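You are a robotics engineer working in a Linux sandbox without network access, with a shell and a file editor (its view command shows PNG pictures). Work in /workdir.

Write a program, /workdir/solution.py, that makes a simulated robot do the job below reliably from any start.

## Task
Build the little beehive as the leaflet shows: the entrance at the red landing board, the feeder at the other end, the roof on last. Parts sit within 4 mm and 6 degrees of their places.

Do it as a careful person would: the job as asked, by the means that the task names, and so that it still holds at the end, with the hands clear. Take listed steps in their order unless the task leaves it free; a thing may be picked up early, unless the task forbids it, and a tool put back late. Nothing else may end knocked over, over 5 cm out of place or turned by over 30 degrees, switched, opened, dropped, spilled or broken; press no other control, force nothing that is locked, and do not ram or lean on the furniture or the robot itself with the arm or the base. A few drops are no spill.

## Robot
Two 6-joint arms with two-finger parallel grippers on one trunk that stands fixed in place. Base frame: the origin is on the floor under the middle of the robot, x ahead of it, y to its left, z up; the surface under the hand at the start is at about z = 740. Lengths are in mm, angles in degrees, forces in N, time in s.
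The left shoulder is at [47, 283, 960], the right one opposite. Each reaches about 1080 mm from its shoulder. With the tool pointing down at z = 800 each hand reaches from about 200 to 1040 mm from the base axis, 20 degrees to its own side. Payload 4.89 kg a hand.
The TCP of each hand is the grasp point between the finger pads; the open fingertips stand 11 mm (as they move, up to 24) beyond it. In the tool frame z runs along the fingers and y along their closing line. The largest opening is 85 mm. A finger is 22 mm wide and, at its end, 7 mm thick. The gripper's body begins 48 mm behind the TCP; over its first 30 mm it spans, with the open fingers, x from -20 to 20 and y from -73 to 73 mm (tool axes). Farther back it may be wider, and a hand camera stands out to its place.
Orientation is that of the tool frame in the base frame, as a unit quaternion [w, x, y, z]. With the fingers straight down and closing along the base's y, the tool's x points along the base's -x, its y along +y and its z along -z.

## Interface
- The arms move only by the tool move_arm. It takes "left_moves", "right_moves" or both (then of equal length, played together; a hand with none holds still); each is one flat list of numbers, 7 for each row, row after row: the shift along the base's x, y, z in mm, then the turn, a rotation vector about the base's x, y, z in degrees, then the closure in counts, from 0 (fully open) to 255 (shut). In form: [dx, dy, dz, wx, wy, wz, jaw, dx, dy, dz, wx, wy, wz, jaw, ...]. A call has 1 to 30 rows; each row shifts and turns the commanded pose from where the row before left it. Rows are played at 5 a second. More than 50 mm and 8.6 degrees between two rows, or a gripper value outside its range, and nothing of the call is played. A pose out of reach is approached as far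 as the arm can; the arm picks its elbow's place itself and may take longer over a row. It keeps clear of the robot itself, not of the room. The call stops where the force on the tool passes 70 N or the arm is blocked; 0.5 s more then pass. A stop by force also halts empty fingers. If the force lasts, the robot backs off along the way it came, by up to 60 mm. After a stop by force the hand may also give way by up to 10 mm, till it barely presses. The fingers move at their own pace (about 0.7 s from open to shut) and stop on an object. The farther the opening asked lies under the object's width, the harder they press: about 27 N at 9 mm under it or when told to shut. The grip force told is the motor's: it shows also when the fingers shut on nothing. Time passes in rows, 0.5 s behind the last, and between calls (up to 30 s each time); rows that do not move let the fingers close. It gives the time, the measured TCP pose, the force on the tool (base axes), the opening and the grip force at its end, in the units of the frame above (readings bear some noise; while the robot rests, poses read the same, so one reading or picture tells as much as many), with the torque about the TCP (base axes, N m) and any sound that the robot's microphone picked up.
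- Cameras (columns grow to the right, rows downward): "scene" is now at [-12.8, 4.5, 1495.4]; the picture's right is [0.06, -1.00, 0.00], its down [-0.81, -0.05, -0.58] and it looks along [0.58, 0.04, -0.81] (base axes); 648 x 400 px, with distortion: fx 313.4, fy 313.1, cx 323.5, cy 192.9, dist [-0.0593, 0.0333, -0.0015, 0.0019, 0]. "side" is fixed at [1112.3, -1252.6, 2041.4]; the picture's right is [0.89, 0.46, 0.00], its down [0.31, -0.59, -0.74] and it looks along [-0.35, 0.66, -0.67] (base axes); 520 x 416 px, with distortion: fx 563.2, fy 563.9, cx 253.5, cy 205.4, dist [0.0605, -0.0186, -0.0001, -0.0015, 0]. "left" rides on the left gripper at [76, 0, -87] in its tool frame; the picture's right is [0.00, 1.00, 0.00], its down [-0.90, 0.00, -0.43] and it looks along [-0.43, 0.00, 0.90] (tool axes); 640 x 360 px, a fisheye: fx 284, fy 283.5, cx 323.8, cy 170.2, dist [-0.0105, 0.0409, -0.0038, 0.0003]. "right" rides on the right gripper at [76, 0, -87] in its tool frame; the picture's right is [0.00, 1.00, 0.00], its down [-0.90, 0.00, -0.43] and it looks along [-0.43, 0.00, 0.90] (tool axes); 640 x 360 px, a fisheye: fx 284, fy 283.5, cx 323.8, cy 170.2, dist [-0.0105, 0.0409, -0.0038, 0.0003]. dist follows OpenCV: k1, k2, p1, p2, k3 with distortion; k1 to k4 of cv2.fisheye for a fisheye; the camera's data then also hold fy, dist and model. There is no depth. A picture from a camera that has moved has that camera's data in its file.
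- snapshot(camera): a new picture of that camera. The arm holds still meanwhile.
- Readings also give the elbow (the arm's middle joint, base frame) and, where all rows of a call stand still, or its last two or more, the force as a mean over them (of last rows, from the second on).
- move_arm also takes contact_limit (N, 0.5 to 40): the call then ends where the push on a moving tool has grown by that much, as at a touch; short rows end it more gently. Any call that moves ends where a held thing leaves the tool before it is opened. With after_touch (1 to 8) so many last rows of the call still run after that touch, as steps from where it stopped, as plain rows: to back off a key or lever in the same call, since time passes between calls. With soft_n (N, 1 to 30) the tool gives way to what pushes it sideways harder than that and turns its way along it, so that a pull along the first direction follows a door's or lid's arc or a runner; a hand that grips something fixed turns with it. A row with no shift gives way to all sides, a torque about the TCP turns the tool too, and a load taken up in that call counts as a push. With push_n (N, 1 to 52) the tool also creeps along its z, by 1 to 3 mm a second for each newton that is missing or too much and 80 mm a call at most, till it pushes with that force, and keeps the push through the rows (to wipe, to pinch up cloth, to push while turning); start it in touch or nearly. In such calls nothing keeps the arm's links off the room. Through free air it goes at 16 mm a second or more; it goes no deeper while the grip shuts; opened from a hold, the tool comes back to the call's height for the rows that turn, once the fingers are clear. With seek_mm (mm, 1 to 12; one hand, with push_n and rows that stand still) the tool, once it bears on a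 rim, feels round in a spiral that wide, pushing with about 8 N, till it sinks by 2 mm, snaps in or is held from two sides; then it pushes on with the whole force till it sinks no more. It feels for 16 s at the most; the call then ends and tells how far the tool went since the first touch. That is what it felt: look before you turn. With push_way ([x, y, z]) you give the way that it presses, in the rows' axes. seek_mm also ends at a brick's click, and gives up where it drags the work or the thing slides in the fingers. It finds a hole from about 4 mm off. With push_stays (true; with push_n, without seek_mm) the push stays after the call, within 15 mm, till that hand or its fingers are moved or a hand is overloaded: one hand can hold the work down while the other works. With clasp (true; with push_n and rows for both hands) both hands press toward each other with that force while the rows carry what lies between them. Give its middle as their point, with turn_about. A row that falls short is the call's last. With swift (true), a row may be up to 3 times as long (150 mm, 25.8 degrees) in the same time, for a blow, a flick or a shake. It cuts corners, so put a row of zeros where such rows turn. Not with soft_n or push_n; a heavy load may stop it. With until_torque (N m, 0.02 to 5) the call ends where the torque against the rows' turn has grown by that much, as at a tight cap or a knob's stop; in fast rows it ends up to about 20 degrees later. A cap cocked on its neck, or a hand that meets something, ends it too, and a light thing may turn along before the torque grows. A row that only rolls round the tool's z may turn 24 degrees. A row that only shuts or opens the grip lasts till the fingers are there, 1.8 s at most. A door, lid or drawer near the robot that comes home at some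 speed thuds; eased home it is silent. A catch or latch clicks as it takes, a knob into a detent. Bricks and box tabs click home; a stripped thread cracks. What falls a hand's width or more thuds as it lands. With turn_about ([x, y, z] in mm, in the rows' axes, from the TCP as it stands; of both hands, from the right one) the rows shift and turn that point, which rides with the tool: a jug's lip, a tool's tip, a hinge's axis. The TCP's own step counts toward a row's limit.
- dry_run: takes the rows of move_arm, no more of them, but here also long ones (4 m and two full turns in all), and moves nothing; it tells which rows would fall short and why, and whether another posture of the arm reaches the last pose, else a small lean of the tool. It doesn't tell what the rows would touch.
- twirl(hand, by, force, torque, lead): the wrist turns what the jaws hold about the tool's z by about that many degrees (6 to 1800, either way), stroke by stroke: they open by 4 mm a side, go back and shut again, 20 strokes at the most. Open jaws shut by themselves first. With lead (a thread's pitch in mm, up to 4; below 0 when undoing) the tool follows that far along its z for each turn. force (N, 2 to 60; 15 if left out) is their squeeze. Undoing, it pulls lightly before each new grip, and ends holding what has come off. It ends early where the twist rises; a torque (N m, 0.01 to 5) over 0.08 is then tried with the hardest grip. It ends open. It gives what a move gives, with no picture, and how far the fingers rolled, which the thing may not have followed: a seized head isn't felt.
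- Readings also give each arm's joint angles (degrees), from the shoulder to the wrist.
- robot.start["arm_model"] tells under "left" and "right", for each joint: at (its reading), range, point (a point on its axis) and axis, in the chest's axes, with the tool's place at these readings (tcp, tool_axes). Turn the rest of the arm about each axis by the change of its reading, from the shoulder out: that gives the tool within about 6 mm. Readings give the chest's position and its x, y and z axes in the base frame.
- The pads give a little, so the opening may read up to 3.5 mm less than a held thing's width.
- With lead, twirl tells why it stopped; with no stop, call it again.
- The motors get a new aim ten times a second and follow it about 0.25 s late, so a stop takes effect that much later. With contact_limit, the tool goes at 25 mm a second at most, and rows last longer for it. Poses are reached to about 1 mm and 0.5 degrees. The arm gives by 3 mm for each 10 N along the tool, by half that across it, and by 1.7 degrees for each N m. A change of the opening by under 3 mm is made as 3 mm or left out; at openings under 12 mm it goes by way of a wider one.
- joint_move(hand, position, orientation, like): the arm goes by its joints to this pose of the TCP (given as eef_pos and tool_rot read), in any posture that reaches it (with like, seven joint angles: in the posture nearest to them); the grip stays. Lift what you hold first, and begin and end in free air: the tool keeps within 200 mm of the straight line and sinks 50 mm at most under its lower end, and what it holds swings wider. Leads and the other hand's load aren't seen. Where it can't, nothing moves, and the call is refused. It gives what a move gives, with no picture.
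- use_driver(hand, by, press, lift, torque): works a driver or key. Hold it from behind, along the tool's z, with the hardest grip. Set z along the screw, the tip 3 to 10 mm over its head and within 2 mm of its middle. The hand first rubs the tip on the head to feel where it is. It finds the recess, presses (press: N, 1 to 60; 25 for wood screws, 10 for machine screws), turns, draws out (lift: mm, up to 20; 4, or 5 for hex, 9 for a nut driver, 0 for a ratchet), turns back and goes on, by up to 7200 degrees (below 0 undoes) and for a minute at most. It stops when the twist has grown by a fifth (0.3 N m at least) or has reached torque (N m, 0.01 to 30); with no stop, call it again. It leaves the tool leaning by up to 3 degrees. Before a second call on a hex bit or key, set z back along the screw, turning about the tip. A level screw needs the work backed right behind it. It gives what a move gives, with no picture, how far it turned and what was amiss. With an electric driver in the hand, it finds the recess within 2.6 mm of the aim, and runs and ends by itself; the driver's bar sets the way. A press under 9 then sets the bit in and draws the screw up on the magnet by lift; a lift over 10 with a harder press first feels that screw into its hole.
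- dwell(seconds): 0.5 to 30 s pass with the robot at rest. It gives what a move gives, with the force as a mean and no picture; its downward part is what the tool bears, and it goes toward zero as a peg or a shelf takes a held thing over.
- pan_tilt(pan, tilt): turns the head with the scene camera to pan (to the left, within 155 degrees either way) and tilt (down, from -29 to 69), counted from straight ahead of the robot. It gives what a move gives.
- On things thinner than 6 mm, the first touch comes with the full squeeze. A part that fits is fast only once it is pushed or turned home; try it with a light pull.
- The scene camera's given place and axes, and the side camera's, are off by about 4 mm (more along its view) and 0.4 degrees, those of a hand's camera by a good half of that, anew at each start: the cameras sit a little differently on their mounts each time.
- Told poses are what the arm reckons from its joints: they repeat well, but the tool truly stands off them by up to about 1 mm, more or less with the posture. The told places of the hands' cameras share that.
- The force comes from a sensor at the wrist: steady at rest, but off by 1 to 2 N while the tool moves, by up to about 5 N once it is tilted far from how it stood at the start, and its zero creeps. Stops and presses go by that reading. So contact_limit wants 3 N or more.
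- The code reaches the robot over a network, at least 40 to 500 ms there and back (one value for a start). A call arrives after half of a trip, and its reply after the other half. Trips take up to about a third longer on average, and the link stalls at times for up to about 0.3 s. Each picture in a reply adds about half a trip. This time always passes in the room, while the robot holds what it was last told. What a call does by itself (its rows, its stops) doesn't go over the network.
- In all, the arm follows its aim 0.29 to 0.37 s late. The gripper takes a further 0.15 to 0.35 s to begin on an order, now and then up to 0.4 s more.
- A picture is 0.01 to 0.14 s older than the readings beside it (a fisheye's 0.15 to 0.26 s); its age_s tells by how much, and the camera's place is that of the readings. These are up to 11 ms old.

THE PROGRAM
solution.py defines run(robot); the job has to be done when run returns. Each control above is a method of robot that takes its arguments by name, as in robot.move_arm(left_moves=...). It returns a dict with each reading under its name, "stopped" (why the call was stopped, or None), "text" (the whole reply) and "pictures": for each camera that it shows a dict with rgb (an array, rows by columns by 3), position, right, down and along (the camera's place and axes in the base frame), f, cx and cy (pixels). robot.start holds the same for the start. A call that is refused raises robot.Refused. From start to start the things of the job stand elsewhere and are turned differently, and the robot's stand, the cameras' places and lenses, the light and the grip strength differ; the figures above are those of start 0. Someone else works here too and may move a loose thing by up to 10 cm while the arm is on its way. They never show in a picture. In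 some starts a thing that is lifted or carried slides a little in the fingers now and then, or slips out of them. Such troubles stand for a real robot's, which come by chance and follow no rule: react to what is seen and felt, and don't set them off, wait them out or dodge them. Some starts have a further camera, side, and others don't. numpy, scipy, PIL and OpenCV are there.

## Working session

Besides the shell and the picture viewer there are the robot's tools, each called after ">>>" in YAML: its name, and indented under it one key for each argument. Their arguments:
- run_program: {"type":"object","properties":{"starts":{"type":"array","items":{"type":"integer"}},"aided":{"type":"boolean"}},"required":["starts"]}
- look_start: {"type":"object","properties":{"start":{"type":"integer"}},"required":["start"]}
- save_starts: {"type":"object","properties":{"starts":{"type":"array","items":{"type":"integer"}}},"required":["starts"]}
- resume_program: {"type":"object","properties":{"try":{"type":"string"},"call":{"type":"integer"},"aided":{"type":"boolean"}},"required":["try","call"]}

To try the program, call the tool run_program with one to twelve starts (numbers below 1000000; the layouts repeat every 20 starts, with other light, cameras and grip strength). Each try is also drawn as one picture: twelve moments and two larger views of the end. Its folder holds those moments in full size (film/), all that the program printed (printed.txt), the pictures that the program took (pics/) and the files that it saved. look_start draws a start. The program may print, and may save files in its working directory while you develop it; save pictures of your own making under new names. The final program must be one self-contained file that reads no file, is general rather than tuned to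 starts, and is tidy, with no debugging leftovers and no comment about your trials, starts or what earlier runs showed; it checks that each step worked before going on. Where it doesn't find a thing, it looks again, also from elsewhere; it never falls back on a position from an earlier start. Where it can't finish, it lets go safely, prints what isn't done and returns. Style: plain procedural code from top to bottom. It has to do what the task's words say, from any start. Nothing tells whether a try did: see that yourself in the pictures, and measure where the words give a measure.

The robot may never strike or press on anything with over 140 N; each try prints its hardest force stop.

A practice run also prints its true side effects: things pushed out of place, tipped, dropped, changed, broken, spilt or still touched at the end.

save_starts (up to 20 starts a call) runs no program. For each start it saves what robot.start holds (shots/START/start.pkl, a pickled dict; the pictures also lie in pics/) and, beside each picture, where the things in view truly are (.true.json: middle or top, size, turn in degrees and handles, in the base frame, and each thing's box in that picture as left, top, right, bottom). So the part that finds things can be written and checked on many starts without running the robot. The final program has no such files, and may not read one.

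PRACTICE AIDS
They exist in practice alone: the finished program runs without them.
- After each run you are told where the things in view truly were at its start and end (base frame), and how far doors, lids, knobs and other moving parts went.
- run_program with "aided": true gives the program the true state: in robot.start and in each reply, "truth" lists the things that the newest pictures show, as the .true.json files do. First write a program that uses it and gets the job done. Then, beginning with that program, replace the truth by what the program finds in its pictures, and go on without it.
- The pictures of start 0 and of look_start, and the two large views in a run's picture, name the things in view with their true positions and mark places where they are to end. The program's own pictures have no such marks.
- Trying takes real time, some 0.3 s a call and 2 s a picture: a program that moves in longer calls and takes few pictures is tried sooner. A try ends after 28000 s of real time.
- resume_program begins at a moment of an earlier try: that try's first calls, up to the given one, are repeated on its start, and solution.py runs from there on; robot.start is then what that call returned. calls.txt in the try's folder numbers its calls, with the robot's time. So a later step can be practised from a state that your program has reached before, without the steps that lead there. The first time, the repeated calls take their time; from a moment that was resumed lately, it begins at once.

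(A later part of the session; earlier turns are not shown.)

```bash
cd /workdir; cat src/00_head.py src/10_geometry.py src/20_models.py src/30_camera.py
```

```text
"""Builds the little beehive of the leaflet.

The robot surveys the bench with its hand cameras, calibrates them on the floor board and
then fits the parts in the leaflet's order. Each part is found by its colour and outline,
measured again in the fingers, lowered under a force limit and checked in a picture.
Poses are 4 x 4 matrices in the base frame; lengths are in mm, angles in degrees.
"""
from functools import lru_cache
from itertools import product

import cv2
import numpy as np
from scipy.spatial.transform import Rotation, Slerp


# ---------------------------------------------------------------- geometry

def vec(*values):
    return np.array(values, float)


def unit(v):
    return v / np.linalg.norm(v)


def shift(x=0.0, y=0.0, z=0.0):
    pose = np.eye(4)
    pose[:3, 3] = x, y, z
    return pose


def turn(x=0.0, y=0.0, z=0.0):
    """The pose that turns by this rotation vector, in degrees."""
    pose = np.eye(4)
    pose[:3, :3] = cv2.Rodrigues(np.radians(vec(x, y, z)))[0]
    return pose


def inv(pose):
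    return np.linalg.inv(pose)


def apply(pose, points):
    return np.asarray(points, float) @ pose[:3, :3].T + pose[:3, 3]


def nudge(step):
    """The pose of a small step: three shifts in mm, three turns in degrees."""
    return shift(*step[:3]) @ turn(*step[3:])


def step_of(pose):
    return np.r_[pose[:3, 3], Rotation.from_matrix(pose[:3, :3]).as_rotvec(degrees=True)]


def distance(pose, other):
    return np.linalg.norm(pose[:3, 3] - other[:3, 3])


def yaw_of(pose):
    return np.degrees(np.arctan2(pose[1, 0], pose[0, 0]))


def lean_of(pose):
    return np.degrees(np.arccos(np.clip(pose[2, 2], -1, 1)))


def upright(pose):
    return shift(*pose[:3, 3]) @ turn(z=yaw_of(pose))


def wrap(angle):
    return (angle + 180) % 360 - 180


def box(x0, x1, y0, y1, z0, z1):
    return [sorted((x0, x1)), sorted((y0, y1)), sorted((z0, z1))]


def slab(width, depth, z0, z1, x=0.0, y=0.0):
    return box(x - width / 2, x + width / 2, y - depth / 2, y + depth / 2, z0, z1)


def depth_outside(boxes, points):
    """How far each point lies from the nearest box; below 0 inside one."""
    gap = np.maximum(boxes[:, :, 0] - points[:, None], points[:, None] - boxes[:, :, 1])
    return (np.linalg.norm(np.maximum(gap, 0), axis=2) + np.minimum(gap.max(2), 0)).min(1)


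def first_hit(boxes, starts, rays):
    """How far each ray goes until it enters a box; infinite if it meets none."""
    rays = np.where(np.abs(rays) < 1e-9, 1e-9, rays)[..., None, :]
    near = (boxes[:, :, 0] + 0.1 - starts[..., None, :]) / rays
    far = (boxes[:, :, 1] - 0.1 - starts[..., None, :]) / rays
    enter = np.maximum(np.minimum(near, far).max(-1), 0)
    return np.where(enter < np.maximum(near, far).min(-1), enter, np.inf).min(-1)


def separation(pose, boxes, other_pose, other_boxes, sweep):
    """The least gap between two sets of boxes while the first moves by the sweep; below 0 if they overlap."""
    own, other = pose[:3, :3].T, other_pose[:3, :3].T
    axes = np.vstack([own, other, np.cross(np.vstack([own, sweep])[:, None], np.vstack([own, other])).reshape(-1, 3)])
    length = np.linalg.norm(axes, axis=1)
    axes = (axes[length > 0.02] / length[length > 0.02, None]).T
    middles = (apply(pose, boxes.mean(2)) + sweep / 2) @ axes
    radii = np.ptp(boxes, axis=2) @ np.abs(own @ axes) / 2 + np.abs(sweep @ axes) / 2
    other_middles = apply(other_pose, other_boxes.mean(2)) @ axes
    other_radii = np.ptp(other_boxes, axis=2) @ np.abs(other @ axes) / 2
    return (np.abs(middles[:, None] - other_middles) - radii[:, None] - other_radii).max(2).min()


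def line(a, b, spacing=2.5):
    """Rows of point and direction along a straight edge."""
    a, b = vec(*a), vec(*b)
    length = np.linalg.norm(b - a)
    count = int(np.clip(round(length / spacing), 1, 8 + length / 8))
    along = (np.arange(count) + 0.5) / count
    if length > 6:
        along = (1 + along * (length - 2)) / length
    return np.c_[a + along[:, None] * (b - a), np.tile((b - a) / length, (count, 1))]


def outline(width, depth, z, x=0.0, y=0.0, spacing=2.5):
    corners = [(x + i * width / 2, y + j * depth / 2, z) for i, j in ((1, 1), (-1, 1), (-1, -1), (1, -1))]
    return np.vstack([line(corners[i - 1], corners[i], spacing) for i in range(4)])


def circle(radius, z, x=0.0, y=0.0):
    a = np.linspace(0, 2 * np.pi, int(8 + 2 * radius), endpoint=False)
    return np.c_[x + radius * np.cos(a), y + radius * np.sin(a), z + 0 * a, -np.sin(a), np.cos(a), 0 * a]


def box_edges(boxes):
    """Samples of the convex edges of a union of boxes."""
    found = []
    for limits in boxes:
        for axis in range(3):
            a, b = (axis + 1) % 3, (axis + 2) % 3
            for i, j in ((0, 0), (0, 1), (1, 0), (1, 1)):
                ends = limits.T.copy()
                ends[:, a], ends[:, b] = limits[a, i], limits[b, j]
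                edge = line(*ends)
                filled = 0
                for da, db in ((1, 1), (1, -1), (-1, 1), (-1, -1)):
                    probe = edge[:, :3].copy()
                    probe[:, a] += 0.2 * da
                    probe[:, b] += 0.2 * db
                    filled = filled + (depth_outside(boxes, probe) <= 0)
                found.append(edge[filled == 1])
    return np.vstack(found)


def disc(radius, z0, z1):
    """Boxes that together come close to an upright cylinder."""
    return [slab(2 * radius * a, 2 * radius * b, z0, z1) for a, b in ((0.97, 0.45), (0.77, 0.77), (0.45, 0.97))]


def shape(boxes, marks=(), plain=()):
    """A model: boxes with their edges, further edges (marks), and boxes without edges (plain)."""
    edges = [box_edges(np.array(boxes, float))] if len(boxes) else []
    return {"boxes": np.array(list(boxes) + list(plain), float), "edges": np.vstack([np.zeros((0, 6))] + edges + list(marks))}


# ---------------------------------------------------------------- the kit and the hand
# The hive's frame lies on the floor board, midway between the mortises, x toward the entrance.
# Each part's frame lies at the middle of its foot, x along its length and z up.

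FLOOR_HEIGHT = 24.0
HALF_LENGTH, HALF_WIDTH = 118.0, 67.0  # from the hive's middle to a post's
WALL_HEIGHT = 110.0
NOTCHES = (-90.0, -54.0, -18.0, 18.0, 54.0, 90.0)
NOTCH_DEPTH = 9.5
CORNERS = ((1, 1), (-1, 1), (-1, -1), (1, -1))
MORTISES = [outline(14.6, 14.6, 0, i * HALF_LENGTH, j * HALF_WIDTH, 1.5) for i, j in CORNERS]

RAILS = [box(s * 20, s * 32, -15, -11, 0, 32) for s in (-1, 1)] + [box(s * 26, s * 32, -11, -5, 0, 32) for s in (-1, 1)]
FRAME_BARS = [slab(144, 16, 83, 92), slab(102, 12, 0, 6)] + [slab(7, 15, 6, 83, s * 47.5) for s in (-1, 1)]
CORK_RIMS = [circle(18.9, 21.2), circle(18.9, 8.8), circle(13, 0)]
END_WALL_RACK, SIDE_WALL_RACK = ([slab(length, 46, -8, 0)] + [slab(16, 8, 0, 24, i * peg, j * 10) for i, j in CORNERS]
                                 for length, peg in ((140, 46), (278, 97)))
POST_SLOTS = (-33.0, -91.0, -149.0, -207.0)  # from the slide's holder

MODELS = {
    "floor": shape([], MORTISES + [outline(305.5, 174, 0, 14.75), outline(26.5, 169, 0, 153.1)],
                   [slab(305.5, 174, -FLOOR_HEIGHT, 0, 14.75)]),
    "landing board": shape([slab(26.5, 169, -1, 0)]),
    "post": shape([box(-8, 14, -8, 14, 0, 110), box(-14, -8, 5.5, 14, 0, 110), box(5.5, 14, -14, -8, 0, 110),
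                   box(-14, -5.5, -14, -5.5, 0, 110)], plain=[slab(14, 14, -16, 0), slab(7, 7, 110, 119)]),
    "post's ends": shape([slab(14, 14, -16, 0)], [circle(4, 119)], [slab(28, 28, 0, 110)]),
    "side wall": shape([slab(219, 10, 0, WALL_HEIGHT - NOTCH_DEPTH)]
                       + [slab(18.3, 10, 0, WALL_HEIGHT, x) for x in (-72, -36, 0, 36, 72)]
                       + [box(s * 98.8, s * 109.5, -5, 5, 0, WALL_HEIGHT) for s in (-1, 1)]),
    "plain wall": shape([slab(117, 10, 0, WALL_HEIGHT)]),
    "entrance wall": shape([slab(117, 10, 11, WALL_HEIGHT)]
                           + [box(s * 17, s * 58.5, -5, 5, 0, 11) for s in (-1, 1)] + RAILS),
    "rails": shape(RAILS, plain=[slab(117, 10, 0, WALL_HEIGHT)]),
    "notch": shape([], [line(a, b) for y in (-5, 5) for a, b in (((-17, y, 0), (-17, y, 11)), ((-17, y, 11), (17, y, 11)),
                                                               ((17, y, 11), (17, y, 0)))], [slab(117, 10, 11, WALL_HEIGHT)]),
    "slide": shape([slab(50, 4.5, 0, 46), box(-7, 7, -19.5, -2, 26.5, 46)]),
    "feeder": shape([slab(102, 3, 0, 94, 0, s * 10.5) for s in (-1, 1)] + [slab(3, 24, 0, 94, s * 49.5) for s in (-1, 1)]
                    + [slab(102, 24, 0, 3)] + [box(s * 51, s * 72, -8, 8, 85, 94) for s in (-1, 1)]),
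    "frame": shape(FRAME_BARS[:1], plain=FRAME_BARS[1:] + [slab(89, 2, 6, 83)]),
    "lying frame": shape(FRAME_BARS),
    "crown board": shape([slab(264, 162, 0, 8)] + [slab(264, 8, 8, 24, 0, s * 77) for s in (-1, 1)]
                         + [slab(8, 162, 8, 24, s * 128) for s in (-1, 1)]
                         + [slab(14, 146, 8, 24, s * 52) for s in (-1, 1)], [circle(15.2, 8)]),
    "cork": shape([], CORK_RIMS[:2], disc(18, 9, 21) + disc(14, 0, 9)),
    "lying cork": shape([], CORK_RIMS, disc(18, 9, 21) + disc(14, 0, 9)),
    "roof": shape([slab(281.5, 179.5, 0, 36.5), slab(120, 20, 36.5, 58.5)]),
    "post rack": shape([box(s * 3, s * 11, -24, 24, 0, 20) for s in (-1, 1)],
                       [outline(14.6, 14.6, 0, x, 0, 1.5) for x in POST_SLOTS] + [outline(261, 48, 0, -102.5)],
                       [slab(261, 48, -18, 0, -102.5)]),
    "rack": shape([]),
    "leaflet": shape([slab(421, 2, 0, 297)]),
    "leaflet's foot": shape([], [line((-210, -1, 0), (210, -1, 0))], [slab(421, 2, 0, 30)]),
    "shoulder": shape([], plain=[box(-200, 60, -60, 60, -60, 250)]),
    "joint": shape([], plain=disc(55, -55, 55)),
    "table": shape([], plain=[slab(3000, 3000, -40, 0)]),
}

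# For each kind of part: how many there are, its colour, the heights of its foot over the table in its rack
# or standing free, and the rack's boxes around it.
KINDS = {
    "post": (4, "wood", (18,), []),
    "plain wall": (1, "yellow", (8,), END_WALL_RACK),
    "entrance wall": (1, "yellow", (8,), END_WALL_RACK),
    "side wall": (2, "blue", (8,), SIDE_WALL_RACK),
    "frame": (5, "wood", (14,), [slab(10, 108, -14, 91, s * 67) for s in (-1, 1)]),
    "feeder": (1, "green", (12, 0), []),
    "crown board": (1, "wood", (0,), []),
    "roof": (1, "grey", (0,), []),
    "cork": (1, "wood", (0,), []),
    "slide": (1, "red", (18,), []),
}

HAND_BODY = ([box(-20, 20, -40, 40, -95, -54), box(-57, -30, -20, 20, -114, -70)] + disc(40, -200, -82)
             + disc(55, -300, -190))
HAND_CAMERA = [box(58, 94, -16, 16, -106, -72), box(30, 70, -12, 12, -114, -94)]


def tip_reach(opening):
    """How far the fingertips stand beyond the TCP at this opening."""
    swing = 5.8 + opening / 2
    return -32.6 + np.sqrt(57.0 ** 2 - (swing - 12.0) ** 2)


def finger_boxes(opening):
    half, tip = opening / 2, tip_reach(opening)
    boxes = []
    for s in (-1, 1):
        boxes += [box(-11, 11, s * half, s * (half + 7.5), tip - 37.5, tip),
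                  box(-11, 11, s * half, s * (half + 14), tip - 50, tip - 6.5),
                  box(-14, 14, s * half, s * (half + 32), tip - 55, tip - 36)]
        for part in np.linspace(0, 0.75, 4):
            inner = max(half * (1 - part - 0.25), min(half, 8))
            outer = (half + 32) + (part + 0.25) * (max(half + 32, 66) - half - 32)
            low = tip - 52
            boxes.append(box(-20, 20, s * inner, s * outer, low + (-75 - low) * (part + 0.25), low + (-75 - low) * part))
    return boxes


def hand_boxes(opening):
    return np.array(finger_boxes(opening) + HAND_BODY + HAND_CAMERA, float)


# ---------------------------------------------------------------- cameras

CAMERA_ON_TOOL = shift(75.7, 0, -87) @ turn(z=90) @ turn(x=-25.5)
MOUNT = {"left": np.eye(4), "right": np.eye(4), "scene": np.eye(4)}  # corrections of the told camera poses
GAINS = {"left": np.ones(3), "right": np.ones(3), "scene": np.ones(3)}  # corrections of the cameras' colour casts


def make_view(camera, picture, tcp=None, opening=85.0):
    """A picture made ready for measuring. A hand camera is placed by its tool, whose position is tcp."""
    axes = np.array([picture["right"], picture["down"], picture["along"]], float).T
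    told, tool = shift(*picture["position"]), None
    told[:3, :3] = Rotation.from_matrix(axes).as_matrix()
    if tcp is not None:
        tool = told @ inv(CAMERA_ON_TOOL)
        tool[:3, 3] = tcp
        told = tool @ CAMERA_ON_TOOL
    rgb = cv2.GaussianBlur(picture["rgb"].astype(np.float32) / 255, (0, 0), 0.7)
    return {"camera": camera, "told": told, "tool": tool, "opening": opening, "rgb": rgb,
            "lab": cv2.cvtColor(rgb, cv2.COLOR_RGB2Lab) * np.float32([1, 1.3, 1.3]),
            "focal": vec(picture["f"], picture.get("fy", picture["f"])),
            "centre": vec(picture["cx"], picture["cy"]),
            "dist": vec(*picture["dist"]), "fisheye": picture["model"] == "fisheye"}


def eye_of(view):
    return view["told"] @ MOUNT[view["camera"]]


def to_pixels(view, points):
    """The pixels of points given in the camera's own frame."""
    k = view["dist"]
    if view["fisheye"]:
        radius = np.hypot(points[..., 0], points[..., 1]) + 1e-9
        angle = np.arctan2(radius, points[..., 2])
        a2 = np.minimum(angle, 1.5) ** 2
        flat = points[..., :2] * (angle * (1 + a2 * (k[0] + a2 * (k[1] + a2 * (k[2] + a2 * k[3])))) / radius)[..., None]
    else:
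        x, y = (points[..., i] / np.maximum(points[..., 2], 1.0) for i in (0, 1))
        r2 = np.minimum(x * x + y * y, 3.0)
        radial = 1 + r2 * (k[0] + r2 * (k[1] + r2 * k[4]))
        flat = np.stack([x * radial + 2 * k[2] * x * y + k[3] * (r2 + 2 * x * x),
                         y * radial + 2 * k[3] * x * y + k[2] * (r2 + 2 * y * y)], -1)
    return flat * view["focal"] + view["centre"]


def project(view, points):
    return to_pixels(view, apply(inv(eye_of(view)), points))


def in_picture(view, pixels, margin=4):
    size = vec(*view["rgb"].shape[1::-1])
    inside = ((pixels > margin) & (pixels < size - 1 - margin)).all(-1)
    if view["fisheye"]:
        inside &= np.linalg.norm(pixels - view["centre"], axis=-1) < 1.06 * view["focal"][0]
    return inside


def sample(image, pixels):
    maps = pixels.astype(np.float32)
    return cv2.remap(image, maps[..., 0], maps[..., 1], cv2.INTER_LINEAR)
```

```bash
cd /workdir; cat src/40_fit.py src/50_find.py src/55_identify.py
```

```text
# ---------------------------------------------------------------- fitting models to the edges in pictures
# A thing is a dict with its kind, its model and its pose; while "hand" is set, the pose is in that tool's frame.

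def model_of(kind, toppled):
    """Some parts show more of their edges once they have toppled."""
    return MODELS.get("lying " + kind, MODELS[kind]) if toppled else MODELS[kind]


def make_thing(kind, pose):
    return {"kind": kind, "model": model_of(kind, lean_of(pose) > 25), "pose": pose, "hand": None}


def pose_in(view, thing):
    return view["tool"] @ thing["pose"] if thing["hand"] else thing["pose"]


def hidden(view, points, things):
    """Which points the things or the hand's own fingers hide in this view."""
    eye = eye_of(view)[:3, 3]
    solids = [(pose_in(view, t), t["model"]["boxes"]) for t in things if t["hand"] in (None, view["camera"])]
    if view["tool"] is not None:
        fingers = np.array(finger_boxes(view["opening"]) + HAND_BODY[:1] + HAND_BODY[2:5], float)
        solids.append((view["tool"], fingers + vec(-0.7, 0.7)))
    length = np.linalg.norm(points - eye, axis=1)
    rays, covered = (points - eye) / length[:, None], np.zeros(len(points), bool)
    for pose, boxes in solids:
        start, turned = apply(inv(pose), eye), rays @ pose[:3, :3]
        bounds = np.array([[boxes[:, :, 0].min(0), boxes[:, :, 1].max(0)]]).transpose(0, 2, 1)
        near = ~covered & (first_hit(bounds, start, turned) < length)
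        covered[near] = first_hit(boxes, start, turned[near]) < length[near]
    return covered


def edge_profiles(view, thing, others, reach):
    """The thing's visible edge samples, with the picture's edge strength across each of them."""
    pose, edges = pose_in(view, thing), thing["model"]["edges"]
    points = apply(pose, edges[:, :3])
    pixels = project(view, points)
    along = project(view, points + edges[:, 3:] @ pose[:3, :3].T) - pixels
    scale = view["focal"][0] / np.linalg.norm(points - eye_of(view)[:3, 3], axis=1)
    keep = in_picture(view, pixels) & (np.linalg.norm(along, axis=1) > 0.25 * scale)
    keep[keep] = ~hidden(view, points[keep], [thing] + [t for t in others if t is not thing])
    if keep.sum() < 3:
        return None
    pixels, along = pixels[keep], along[keep] / np.linalg.norm(along[keep], axis=1, keepdims=True)
    normal = along[:, ::-1] * vec(-1, 1)
    across = np.arange(-reach - 1, reach + 1.1, 0.5)
    track = pixels[:, None] + across[None, :, None] * normal[:, None]
    colours = sum(sample(view["lab"], track + slip * along[:, None]) for slip in (-1.5, 0, 1.5)) / 3
    strength = np.linalg.norm(colours[:, 2:] - colours[:, :-2], axis=2)
    return {"view": view, "thing": thing, "local": edges[keep, :3], "axis": np.abs(edges[keep, 3:]).argmax(1),
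            "pixels": pixels, "normal": normal, "across": across[1:-1], "strength": strength}


def edge_peaks(seen):
    """The sub-pixel places and the weights of the maxima of edge strength."""
    strength = seen["strength"]
    before, middle, after = strength[:, :-2], strength[:, 1:-1], strength[:, 2:]
    is_peak = (middle > before) & (middle >= after)
    bend = np.minimum(before - 2 * middle + after, -1e-6)
    seen["place"] = seen["across"][1:-1] + np.where(is_peak, 0.25 * (before - after) / bend, 0)
    seen["weight"] = is_peak * middle ** 2 / (middle ** 2 + 2.0 ** 2) * middle / (middle + 4)


def edge_offsets(seen, pose, eye):
    pixels = to_pixels(seen["view"], apply(inv(eye) @ pose, seen["local"]))
    return ((pixels - seen["pixels"]) * seen["normal"]).sum(1)


def offset_slopes(seen, pivot=None):
    """How the edge samples move across their edges for a step of the thing about a pivot, or else of the camera."""
    pose, eye = pose_in(seen["view"], seen["thing"]), eye_of(seen["view"])
    steps = [nudge(0.05 * row) for row in np.eye(6)]
    if pivot is None:
        return np.stack([edge_offsets(seen, pose, eye @ s) for s in steps], 1) / 0.05
    return np.stack([edge_offsets(seen, pose @ pivot @ s @ inv(pivot), eye) for s in steps], 1) / 0.05


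def pull(seen, offsets, width):
    """For each sample, the way to its likeliest edge and the trust in it."""
    miss = seen["place"] - offsets[:, None]
    liking = seen["weight"] * np.exp(-0.5 * (miss / width) ** 2)
    best = liking.argmax(1)[:, None]
    return np.take_along_axis(miss, best, 1)[:, 0], np.take_along_axis(liking, best, 1)[:, 0]


def search_step(seens, spread, pivot):
    """The step, within about the spread, that lays the most samples on edges."""
    rng = np.random.default_rng(1)
    slopes = np.vstack([offset_slopes(s, pivot) for s in seens])
    place, weight = (np.vstack([s[key] for s in seens]) for key in ("place", "weight"))
    chosen = rng.permutation(len(slopes))[:500]
    slopes, place, weight = slopes[chosen], place[chosen], weight[chosen]
    across = seens[0]["across"]
    steps, rows = np.zeros((1, 6)), np.arange(len(slopes))
    for width, size, count in ((2.0, 1.0, 3000), (1.5, 0.3, 1500), (1.0, 0.12, 1000), (0.8, 0.05, 600)):
        table = (weight[:, None] * np.exp(-0.5 * ((place[:, None] - across[None, :, None]) / width) ** 2)).max(2)
        table[:, [0, -1]] = 0
        steps = np.vstack([steps, steps[rng.integers(len(steps), size=count)] + rng.normal(size=(count, 6)) * spread * size])
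        cells = np.clip(np.rint((steps @ slopes.T - across[0]) * 2).astype(int), 0, len(across) - 1)
        score = table[rows, cells].mean(1) - 0.004 * ((steps / spread) ** 2).sum(1)
        steps = steps[np.argsort(-score)[:max(1, count // 60)]]
    return steps[0]


def gather(views, thing, others, reach):
    seens = [s for s in (edge_profiles(view, thing, others, reach) for view in views) if s]
    for seen in seens:
        edge_peaks(seen)
    return seens


def fit(thing, views, spread, others=(), pivot=np.eye(4), search=True):
    """Moves the thing's pose onto the edges in the views. The spread tells how far off it may be, along and
    about the axes of the pivot, a frame on the thing. Gives for each visible sample how well it lies on an edge."""
    spread = np.maximum(vec(*spread), 1e-3)
    first = thing["pose"] @ pivot
    seens = gather(views, thing, others, 4)
    if seens and search:
        slopes = np.vstack([offset_slopes(s, pivot) for s in seens])
        reach = int(np.clip(2.5 * np.percentile(np.linalg.norm(slopes * spread, axis=1), 90), 4, 40))
        thing["pose"] = first @ nudge(search_step(gather(views, thing, others, reach), spread, pivot)) @ inv(pivot)
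    for width in (1.5, 1.0, 0.8):
        seens = gather(views, thing, others, 4)
        if not seens:
            return np.zeros(1)
        slopes = [offset_slopes(s, pivot) for s in seens]
        step, so_far = np.zeros(6), step_of(inv(first) @ thing["pose"] @ pivot)
        for _ in range(5):
            lhs, rhs = np.diag(spread ** -2), -(so_far + step) / spread ** 2
            for seen, slope in zip(seens, slopes):
                miss, trust = pull(seen, slope @ step, width)
                lhs, rhs = lhs + (slope.T * trust) @ slope, rhs + (slope.T * trust) @ miss
            step = step + np.linalg.solve(lhs, rhs)
        thing["pose"] = thing["pose"] @ pivot @ nudge(step) @ inv(pivot)
    return np.concatenate([pull(s, slope @ step, 0.8)[1] for s, slope in zip(seens, slopes)])


def calibrate(views, things, others=()):
    """Fits the things' poses and the hand cameras' mounts together."""
    hands = sorted({view["camera"] for view in views})
    spread = np.r_[np.tile([5, 5, 5, 0.5, 0.5, 0.5], len(hands)), np.tile([10, 10, 10, 0.05, 0.05, 5], len(things)),
                   np.tile([0.3, 0.3, 0.3, 0.02, 0.02, 0.02], len(views))]
    slack = np.zeros((len(views), 6))  # each view's own error
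    for width in (3.0, 2.0, 1.5, 1.0, 0.8, 0.8):
        terms = []
        for v, view in enumerate(views):
            for t, thing in enumerate(things):
                for seen in gather([view], thing, list(things) + list(others), 8):
                    slope = np.zeros((len(seen["local"]), len(spread) // 6, 6))
                    slope[:, hands.index(view["camera"])] = slope[:, v - len(views)] = offset_slopes(seen)
                    slope[:, len(hands) + t] = offset_slopes(seen, np.eye(4))
                    terms.append((seen, slope.reshape(len(slope), -1)))
        so_far = np.r_[np.ravel([step_of(MOUNT[h]) for h in hands]), np.zeros(6 * (len(things) + len(views)))]
        step = np.r_[np.zeros(6 * (len(hands) + len(things))), slack.ravel()]
        for _ in range(5):
            lhs, rhs = np.diag(spread ** -2), -(so_far + step) / spread ** 2
            for seen, slope in terms:
                miss, trust = pull(seen, slope @ step, width)
                lhs, rhs = lhs + (slope.T * trust) @ slope, rhs + (slope.T * trust) @ miss
            step = step + np.linalg.solve(lhs, rhs)
        steps = step.reshape(-1, 6)
        slack = steps[-len(views):]
        for hand, change in zip(hands, steps):
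            MOUNT[hand] = MOUNT[hand] @ nudge(change)
        for thing, change in zip(things, steps[len(hands):]):
            thing["pose"] = thing["pose"] @ nudge(change)
    return slack


# ---------------------------------------------------------------- finding things by colour

COLOURS = {  # ranges of hue, saturation and value; further ranges are for glare and for shade
    "red": [((-20, 14), (0.52, 2), (0.12, 2))],
    "wood": [((21, 42), (0.28, 0.76), (0.3, 2)), ((21, 62), (0.08, 0.5), (0.9, 2)), ((30, 42), (0.45, 0.76), (0.14, 2))],
    "yellow": [((38.5, 62), (0.55, 2), (0.3, 2)), ((44, 64), (0.33, 2), (0.88, 2)), ((37, 62), (0.74, 2), (0.14, 2))],
    "green": [((95, 165), (0.39, 2), (0.08, 2)), ((106, 165), (0.28, 2), (0.08, 2))],
    "blue": [((180, 230), (0.24, 2), (0.12, 2))],
    "grey": [((-90, 400), (-1, 0.3), (0.3, 2))],
    "white": [((-90, 400), (-1, 0.22), (0.3, 2))],
}
FLOOR_COLOUR = vec(0.71, 0.52, 0.32)
CELL = 2.5  # the pitch of the search grid


def colour_mask(view, colour):
    """For each pixel, from 0 to 1, how well it has this colour."""
    if colour not in view:
        hsv = cv2.cvtColor(view["rgb"] * np.float32(GAINS[view["camera"]]), cv2.COLOR_RGB2HSV)
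        hsv[..., 0] = (hsv[..., 0] + 60) % 360 - 60
        within = [np.minimum(hsv - r[:, 0], r[:, 1] - hsv) / np.float32([4, 0.08, 0.1]) for r in np.float32(COLOURS[colour])]
        view[colour] = np.clip(0.5 + np.min(within, 3).max(0), 0, 1)
    return view[colour]


def clear_mask(view):
    """1 for the pixels that show the room, 0 for the lens's border and the hand's own fingers."""
    if "clear" not in view:
        rows, columns = np.indices(view["rgb"].shape[:2])
        view["clear"] = in_picture(view, np.stack([columns, rows], -1), 1).astype(np.float32)
        if view["tool"] is not None:
            for limits in finger_boxes(view["opening"]) + HAND_BODY[:1]:
                pixels = project(view, apply(view["tool"], box_edges(np.array([limits]) + vec(-2, 2))[:, :3]))
                cv2.fillConvexPoly(view["clear"], cv2.convexHull(pixels.astype(np.int32)), 0)
    return view["clear"]


def balance_colours(views, floor):
    """Sets the gains of the views' camera so that the floor board has its own colour and is not darker."""
    points, colours = apply(floor["pose"], outline(160, 80, 0)[:, :3]), []
    for view in views:
        pixels = project(view, points)[None]
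        colours.extend(sample(view["rgb"], pixels)[sample(clear_mask(view), pixels) > 0.9])
    if colours:
        gains = FLOOR_COLOUR / np.maximum(np.median(colours, 0), 0.05)
        GAINS[views[0]["camera"]] = gains / min(1, gains.mean())


def level_maps(views, colour, xs, ys, z):
    """Three maps of a level grid, as means over the views: the colour's share, and the edges' doubled direction."""
    grid = np.stack(np.broadcast_arrays(xs[:, None], ys, z), -1)
    total, count = np.zeros((3,) + grid.shape[:2], np.float32), 0.7
    for view in views:
        pixels = project(view, grid)
        clear = cv2.erode(sample(clear_mask(view), pixels), None)
        lab = sample(view["lab"], pixels)
        dx, dy = (cv2.Sobel(lab, -1, *order, scale=0.25) for order in ((0, 1), (1, 0)))
        xx, yy, xy = (np.einsum("ijk,ijk->ij", a, b) for a, b in ((dx, dx), (dy, dy), (dx, dy)))
        weight = clear / (xx + yy + 8.0 ** 2)
        total += clear * sample(colour_mask(view, colour), pixels), weight * (yy - xx), weight * -2 * xy
        count = count + clear
    return total / count


def top_template(model, rest, depth):
    """Points on the upper faces of a model in this resting pose and samples of its upper edges, down to that depth."""
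    size, up, rng = np.abs(model["boxes"]).max() * 1.5, rest[2, :3], np.random.default_rng(1)
    points = np.c_[rng.uniform(-size, size, (20000, 2)), np.full(20000, 500.0)]
    points[:, 2] -= first_hit(model["boxes"], apply(inv(rest), points), -up)
    lowest = points[:, 2].max() - depth
    edges = model["edges"][np.isinf(first_hit(model["boxes"] + vec(-0.5, 0.5), model["edges"][:, :3] + 2 * up, up))]
    edges = np.c_[apply(rest, edges[:, :3]), edges[:, 3:] @ rest[:3, :3].T]
    edges = edges[(edges[:, 2] > lowest) & (np.abs(edges[:, 5]) < 0.7)]
    return points[points[:, 2] > lowest][:40], rng.permutation(edges)[:80]


def best_places(inner, edges, level, maps, border, count):
    """The scores, cells and yaws at which a template best suits the maps; level tells the map for each of its points."""
    points = np.vstack([inner, edges[:, :3]])
    radius, (length, width) = np.hypot(points[:, 0], points[:, 1]).max(), maps.shape[2:]
    stride, margin = (1, 7) if radius < 100 else (2, 21)
    likely = cv2.dilate((maps[0].max(0) > 0.45).astype(np.uint8), np.ones((margin, margin)))
    i, j = border + stride * np.array(np.nonzero(likely[border:-border:stride, border:-border:stride]))
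    shares, cosines, sines = maps.reshape(3, -1)
    yaws = np.arange(0, 360, min(10, 220 / radius))
    scores = np.zeros((len(yaws), len(i)))
    for row, yaw in zip(scores, yaws):
        cells = np.rint(apply(turn(z=yaw), points)[:, :2] / CELL).astype(int)
        cells = (level * length + cells[:, 0]) * width + cells[:, 1]
        share = shares[(i * width + j)[:, None] + cells[:len(inner)]].mean(1)
        cells = (i * width + j)[share > 0.3, None] + cells[len(inner):]
        doubled = 2 * (np.arctan2(edges[:, 4], edges[:, 3]) + np.radians(yaw))
        row[share > 0.3] = share[share > 0.3] * (cosines[cells] @ np.cos(doubled) + sines[cells] @ np.sin(doubled)) / len(edges)
    best, found = scores.max(0), []
    while len(found) < count and len(best) and best.max() > 0.04:
        k = best.argmax()
        found.append((best[k], i[k], j[k], yaws[scores[:, k].argmax()]))
        local = apply(turn(z=-found[-1][3]), np.c_[i - i[k], j - j[k], 0 * i] * CELL)
        best[(np.abs(local[:, :2]) < np.abs(points[:, :2]).max(0) + 12).all(1)] = 0
    return found


def proposals(views, model, colour, rests, area, count, depth=30):
    """For each resting pose, the poses within the area that best suit the colour and the outline, with their scores."""
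    border = int(max(np.linalg.norm(apply(rest, corners_of(model["boxes"]))[:, :2], axis=1).max() for rest in rests) / CELL) + 3
    xs, ys = (np.arange(low - border * CELL, high + border * CELL, CELL) for low, high in area[:2])
    maps_at = lru_cache(None)(lambda z: level_maps(views, colour, xs, ys, area[2] + z))
    for rest in rests:
        inner, edges = top_template(model, rest, depth)
        levels, level = np.unique(3 * np.round(np.r_[inner[:, 2], edges[:, 2]] / 3), return_inverse=True)
        found = best_places(inner, edges, level, np.stack([maps_at(z) for z in levels], 1), border, count)
        yield [(score, shift(xs[i], ys[j], area[2]) @ turn(z=yaw) @ rest) for score, i, j, yaw in found]


def centre_of(model):
    return (model["boxes"][:, :, 0].min(0) + model["boxes"][:, :, 1].max(0)) / 2


def middle_of(thing):
    return apply(thing["pose"], centre_of(thing["model"]))


def corners_of(boxes):
    return np.vstack([boxes[:, (0, 1, 2), (i, j, k)] for i in (0, 1) for j in (0, 1) for k in (0, 1)])


def lying(kind, attitude):
    """The pose in which a part with this attitude just touches the table, its middle over the origin."""
    corners = apply(attitude, corners_of(MODELS[kind]["boxes"]))
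    x, y, _ = apply(attitude, centre_of(MODELS[kind]))
    return shift(-x, -y, -corners[:, 2].min()) @ attitude


def colour_share(thing, colour, views, others):
    """How much of what the views show of the thing's faces has its colour."""
    boxes, rng = thing["model"]["boxes"], np.random.default_rng(1)
    if thing["kind"] in ("frame", "roof"):
        boxes = boxes[:1]
    chosen = rng.choice(boxes, 150, p=np.ptp(boxes, axis=2).prod(1) / np.ptp(boxes, axis=2).prod(1).sum())
    inside = rng.uniform(chosen[:, :, 0], chosen[:, :, 1])
    if thing["kind"] == "roof":
        inside[:, 2] = boxes[0, 2, 1] - 1
    total, count = 0.0, 5.0
    for view in views:
        points = apply(pose_in(view, thing), inside)
        pixels = project(view, points)[None]
        shown = sample(clear_mask(view), pixels)[0] > 0.9
        shown[shown] = ~hidden(view, points[shown], [t for t in others if t is not thing and t["kind"] != "table"])
        total, count = total + sample(colour_mask(view, colour), pixels)[0, shown].sum(), count + shown.sum()
    return total / count


def measure(thing, views, spread, others):
    """Fits a thing that stands still; the spread is in its place, height, lean and yaw. Gives its support."""
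    place, height, lean, yaw = spread
    if thing["kind"] == "cork" and abs(thing["pose"][2, 2]) > 0.9:
        yaw = 0.01
    pivot = inv(thing["pose"]) @ shift(*middle_of(thing)) @ turn(z=yaw_of(thing["pose"]))
    support = fit(thing, views, (place, place, height, lean, lean, yaw), others, pivot)
    share = colour_share(thing, KINDS[thing["kind"]][1], views, others)
    thing["match"] = support.mean() * min(1.0, share / 0.6) * min(1.0, len(support) / 20)
    return support


def nearest_views(views, point, count):
    """The views that show this point from closest by."""
    def remoteness(view):
        shown = sample(clear_mask(view), project(view, point)[None, None])[0, 0]
        return np.linalg.norm(eye_of(view)[:3, 3] - point) + 500 * (1 - shown)
    return sorted(views, key=remoteness)[:count]


def evidence_for(detail, pose, views, others):
    """How much more edge the views show of this detail of a part than chance would give."""
    return (fit(make_thing(detail, pose), views, (0.5, 0.5, 0.5, 0, 0, 0), others, search=False) - 0.27).sum()


def weakest_support(thing, views, others):
    """The support of the thing's edges along whichever of its three axes has the least."""
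    totals, counts = np.zeros(3), np.full(3, 3.0)
    for seen in gather(views, thing, others, 4):
        totals += np.bincount(seen["axis"], pull(seen, np.zeros(len(seen["axis"])), 0.8)[1], 3)
        counts += np.bincount(seen["axis"], minlength=3)
    return (totals / counts).min()


def about_middle(rotation):
    """The pose that turns a post or a wall about its middle."""
    return shift(z=WALL_HEIGHT / 2) @ rotation @ shift(z=-WALL_HEIGHT / 2)


def end_wall_at(pose, views, others, fallen):
    """The end wall at this pose, told by the entrance's rails and notch, which also show its way round. The plain
    wall looks the same upside down; if it has toppled, its foot is taken to be the rim that is nearer to its rack."""
    poses = [pose @ about_middle(turn(y=over)) @ turn(z=yaw) for over in ((0, 180) if fallen else (0,)) for yaw in (0, 180)]
    rails = [evidence_for("rails", pose, views, others) for pose in poses]
    notch = [evidence_for("notch", pose, views, others) if 45 < lean_of(pose) < 135 else 0 for pose in poses]
    if max(rails) > 25 or max(notch) > 0:
        return make_thing("entrance wall", poses[np.argmax(np.add(rails, notch))])
    racks = [other["pose"] @ shift(z=-20) for other in others if other.get("holds") == "plain wall"]
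    return make_thing("plain wall", min(poses, key=lambda pose: sum(distance(pose, rack) for rack in racks) + pose[2, 3]))


def identify(kind, pose, views, others, fallen=False):
    """The part at about this pose, turned as the views show it: a post by its grooves and its ends, an end wall by
    its sides. A part that has fallen may lean any way."""
    spread = (2, 3, 5, 4) if fallen or kind == "slide" else (2, 1.5, 0.3, 3)
    kind, turns = "plain wall" if kind == "entrance wall" else kind, [turn()]
    if kind == "post":
        turns = [turn(z=yaw) for yaw in (0, 90, 180, 270)]
    if kind == "plain wall" and fallen:
        turns = [about_middle(turn(y=angle)) for angle in (0, 90)]
    variants = [make_thing(kind, pose @ rotation) for rotation in turns]
    thing = max(variants, key=lambda variant: (measure(variant, views, spread, others) - 0.27).sum())
    if kind == "post" and fallen:  # a wooden rim looks much like a post, but its edges all run one way
        thing["match"] *= min(1.0, weakest_support(thing, views, others) / 0.15)
        thing["match"] *= min(1.0, colour_share(thing, "wood", views, others) / 0.85)
    if kind == "post" and lean_of(thing["pose"]) > 45:
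        thing["pose"] = max(thing["pose"], thing["pose"] @ about_middle(turn(*(180 * unit(vec(1, 1, 0))))),
                            key=lambda pose: evidence_for("post's ends", pose, views, others))
    if kind == "plain wall":
        thing.update(end_wall_at(thing["pose"], views, others, fallen))
    return thing


def is_plausible(thing, others, fallen):
    """False if the thing would lie deep in another, or hang in the air. One that has fallen may have pushed loose
    things aside."""
    def tolerance(kind):
        return np.inf if "rack" in kind else 12 if kind in ("leaflet", "table") else 9 if fallen and kind in KINDS else 4

    gaps = [(separation(thing["pose"], thing["model"]["boxes"], other["pose"], other["model"]["boxes"], np.zeros(3)),
             other["kind"]) for other in others if not other["hand"]]
    return all(gap > -tolerance(kind) for gap, kind in gaps) and min(gaps)[0] < 20


def rests_of(kind, fallen):
    """The poses in which a part may stand or lie. After a fall it may lean any way, and lie on something."""
    rests = [shift(z=height) for height in KINDS[kind][2]]
    if kind == "slide":
        rests += [lying(kind, turn(x=tilt)) for tilt in (56.6, 38, 20)]
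    sideways = (0,) if kind in ("post", "cork") else range(-45, 60, 15)
    for across, along in product(range(0, 195 if kind == "cork" else 120, 15), sideways) if fallen else ():
        is_level = max(min(across, abs(across - 90)), abs(along)) <= 15
        rests += [shift(z=height) @ lying(kind, turn(y=along) @ turn(x=across)) for height in range(0, 170 if is_level else 40, 16)]
    return rests


def find(kind, views, area, others, count=1, fallen=False):
    """Up to so many parts of a kind in the area that are none of the other things."""
    sought, guesses, found = "plain wall" if kind == "entrance wall" else kind, [], []
    model, depth = model_of(sought, fallen), 300 if fallen else 30
    for best in proposals(views, model, KINDS[kind][1], rests_of(sought, fallen), area, count + 6, depth):
        guesses += [(score, pose) for score, pose in best if is_plausible(make_thing(sought, pose), others, fallen)][:count + 1]
    candidates = [identify(sought, pose, nearest_views(views, apply(pose, centre_of(MODELS[kind])), 5), others, fallen)
                  for _, pose in sorted(guesses, key=lambda guess: -guess[0])[:60]]
    for thing in sorted(candidates, key=lambda thing: -thing["match"]):
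        if (thing["kind"] == kind or fallen) and thing["match"] > 0.25 and is_plausible(thing, list(others) + found, fallen):
            found.append(thing)
    return found[:count]


def find_leaflet(views, area, others):
    """The leaflet, which leans back from the robot, as a list of one or none."""
    found = []
    for _, pose in next(proposals(views, MODELS["leaflet's foot"], "white", [shift(z=3) @ turn(x=-30)], area, 5)):
        leaflet = make_thing("leaflet", upright(pose) @ turn(z=180 * (pose[:2, 1] @ pose[:2, 3] < 0)) @ turn(x=-30))
        support = fit(leaflet, views, (8, 3, 2, 1, 0.1, 1), others).mean()
        found.append(dict(leaflet, match=support * colour_share(leaflet, "white", views, others)))
    return [leaflet for leaflet in sorted(found, key=lambda leaflet: -leaflet["match"])[:1] if leaflet["match"] > 0.15]


def racks_of(parts, table):
    """The racks, as boxes around the parts that stand in them."""
    return [dict(make_thing("rack", upright(part["pose"])), model=shape([], plain=KINDS[part["kind"]][3]), holds=part["kind"])
            for part in parts if KINDS[part["kind"]][3] and abs(part["pose"][2, 3] - table - KINDS[part["kind"]][2][0]) < 4]


def find_post_rack(posts, views, others):
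    """The rack of the posts, with the slide's holder at one end, as a list of one or none."""
    racks = [make_thing("post rack", upright(post["pose"]) @ shift(-x)) for post in posts[:1] for x in POST_SLOTS]
    for rack in racks:
        rack["match"] = fit(rack, nearest_views(views, rack["pose"][:3, 3], 5), (1, 1, 0.5, 0.01, 0.01, 1), others).mean()
    return sorted(racks, key=lambda rack: -rack["match"])[:1]
```

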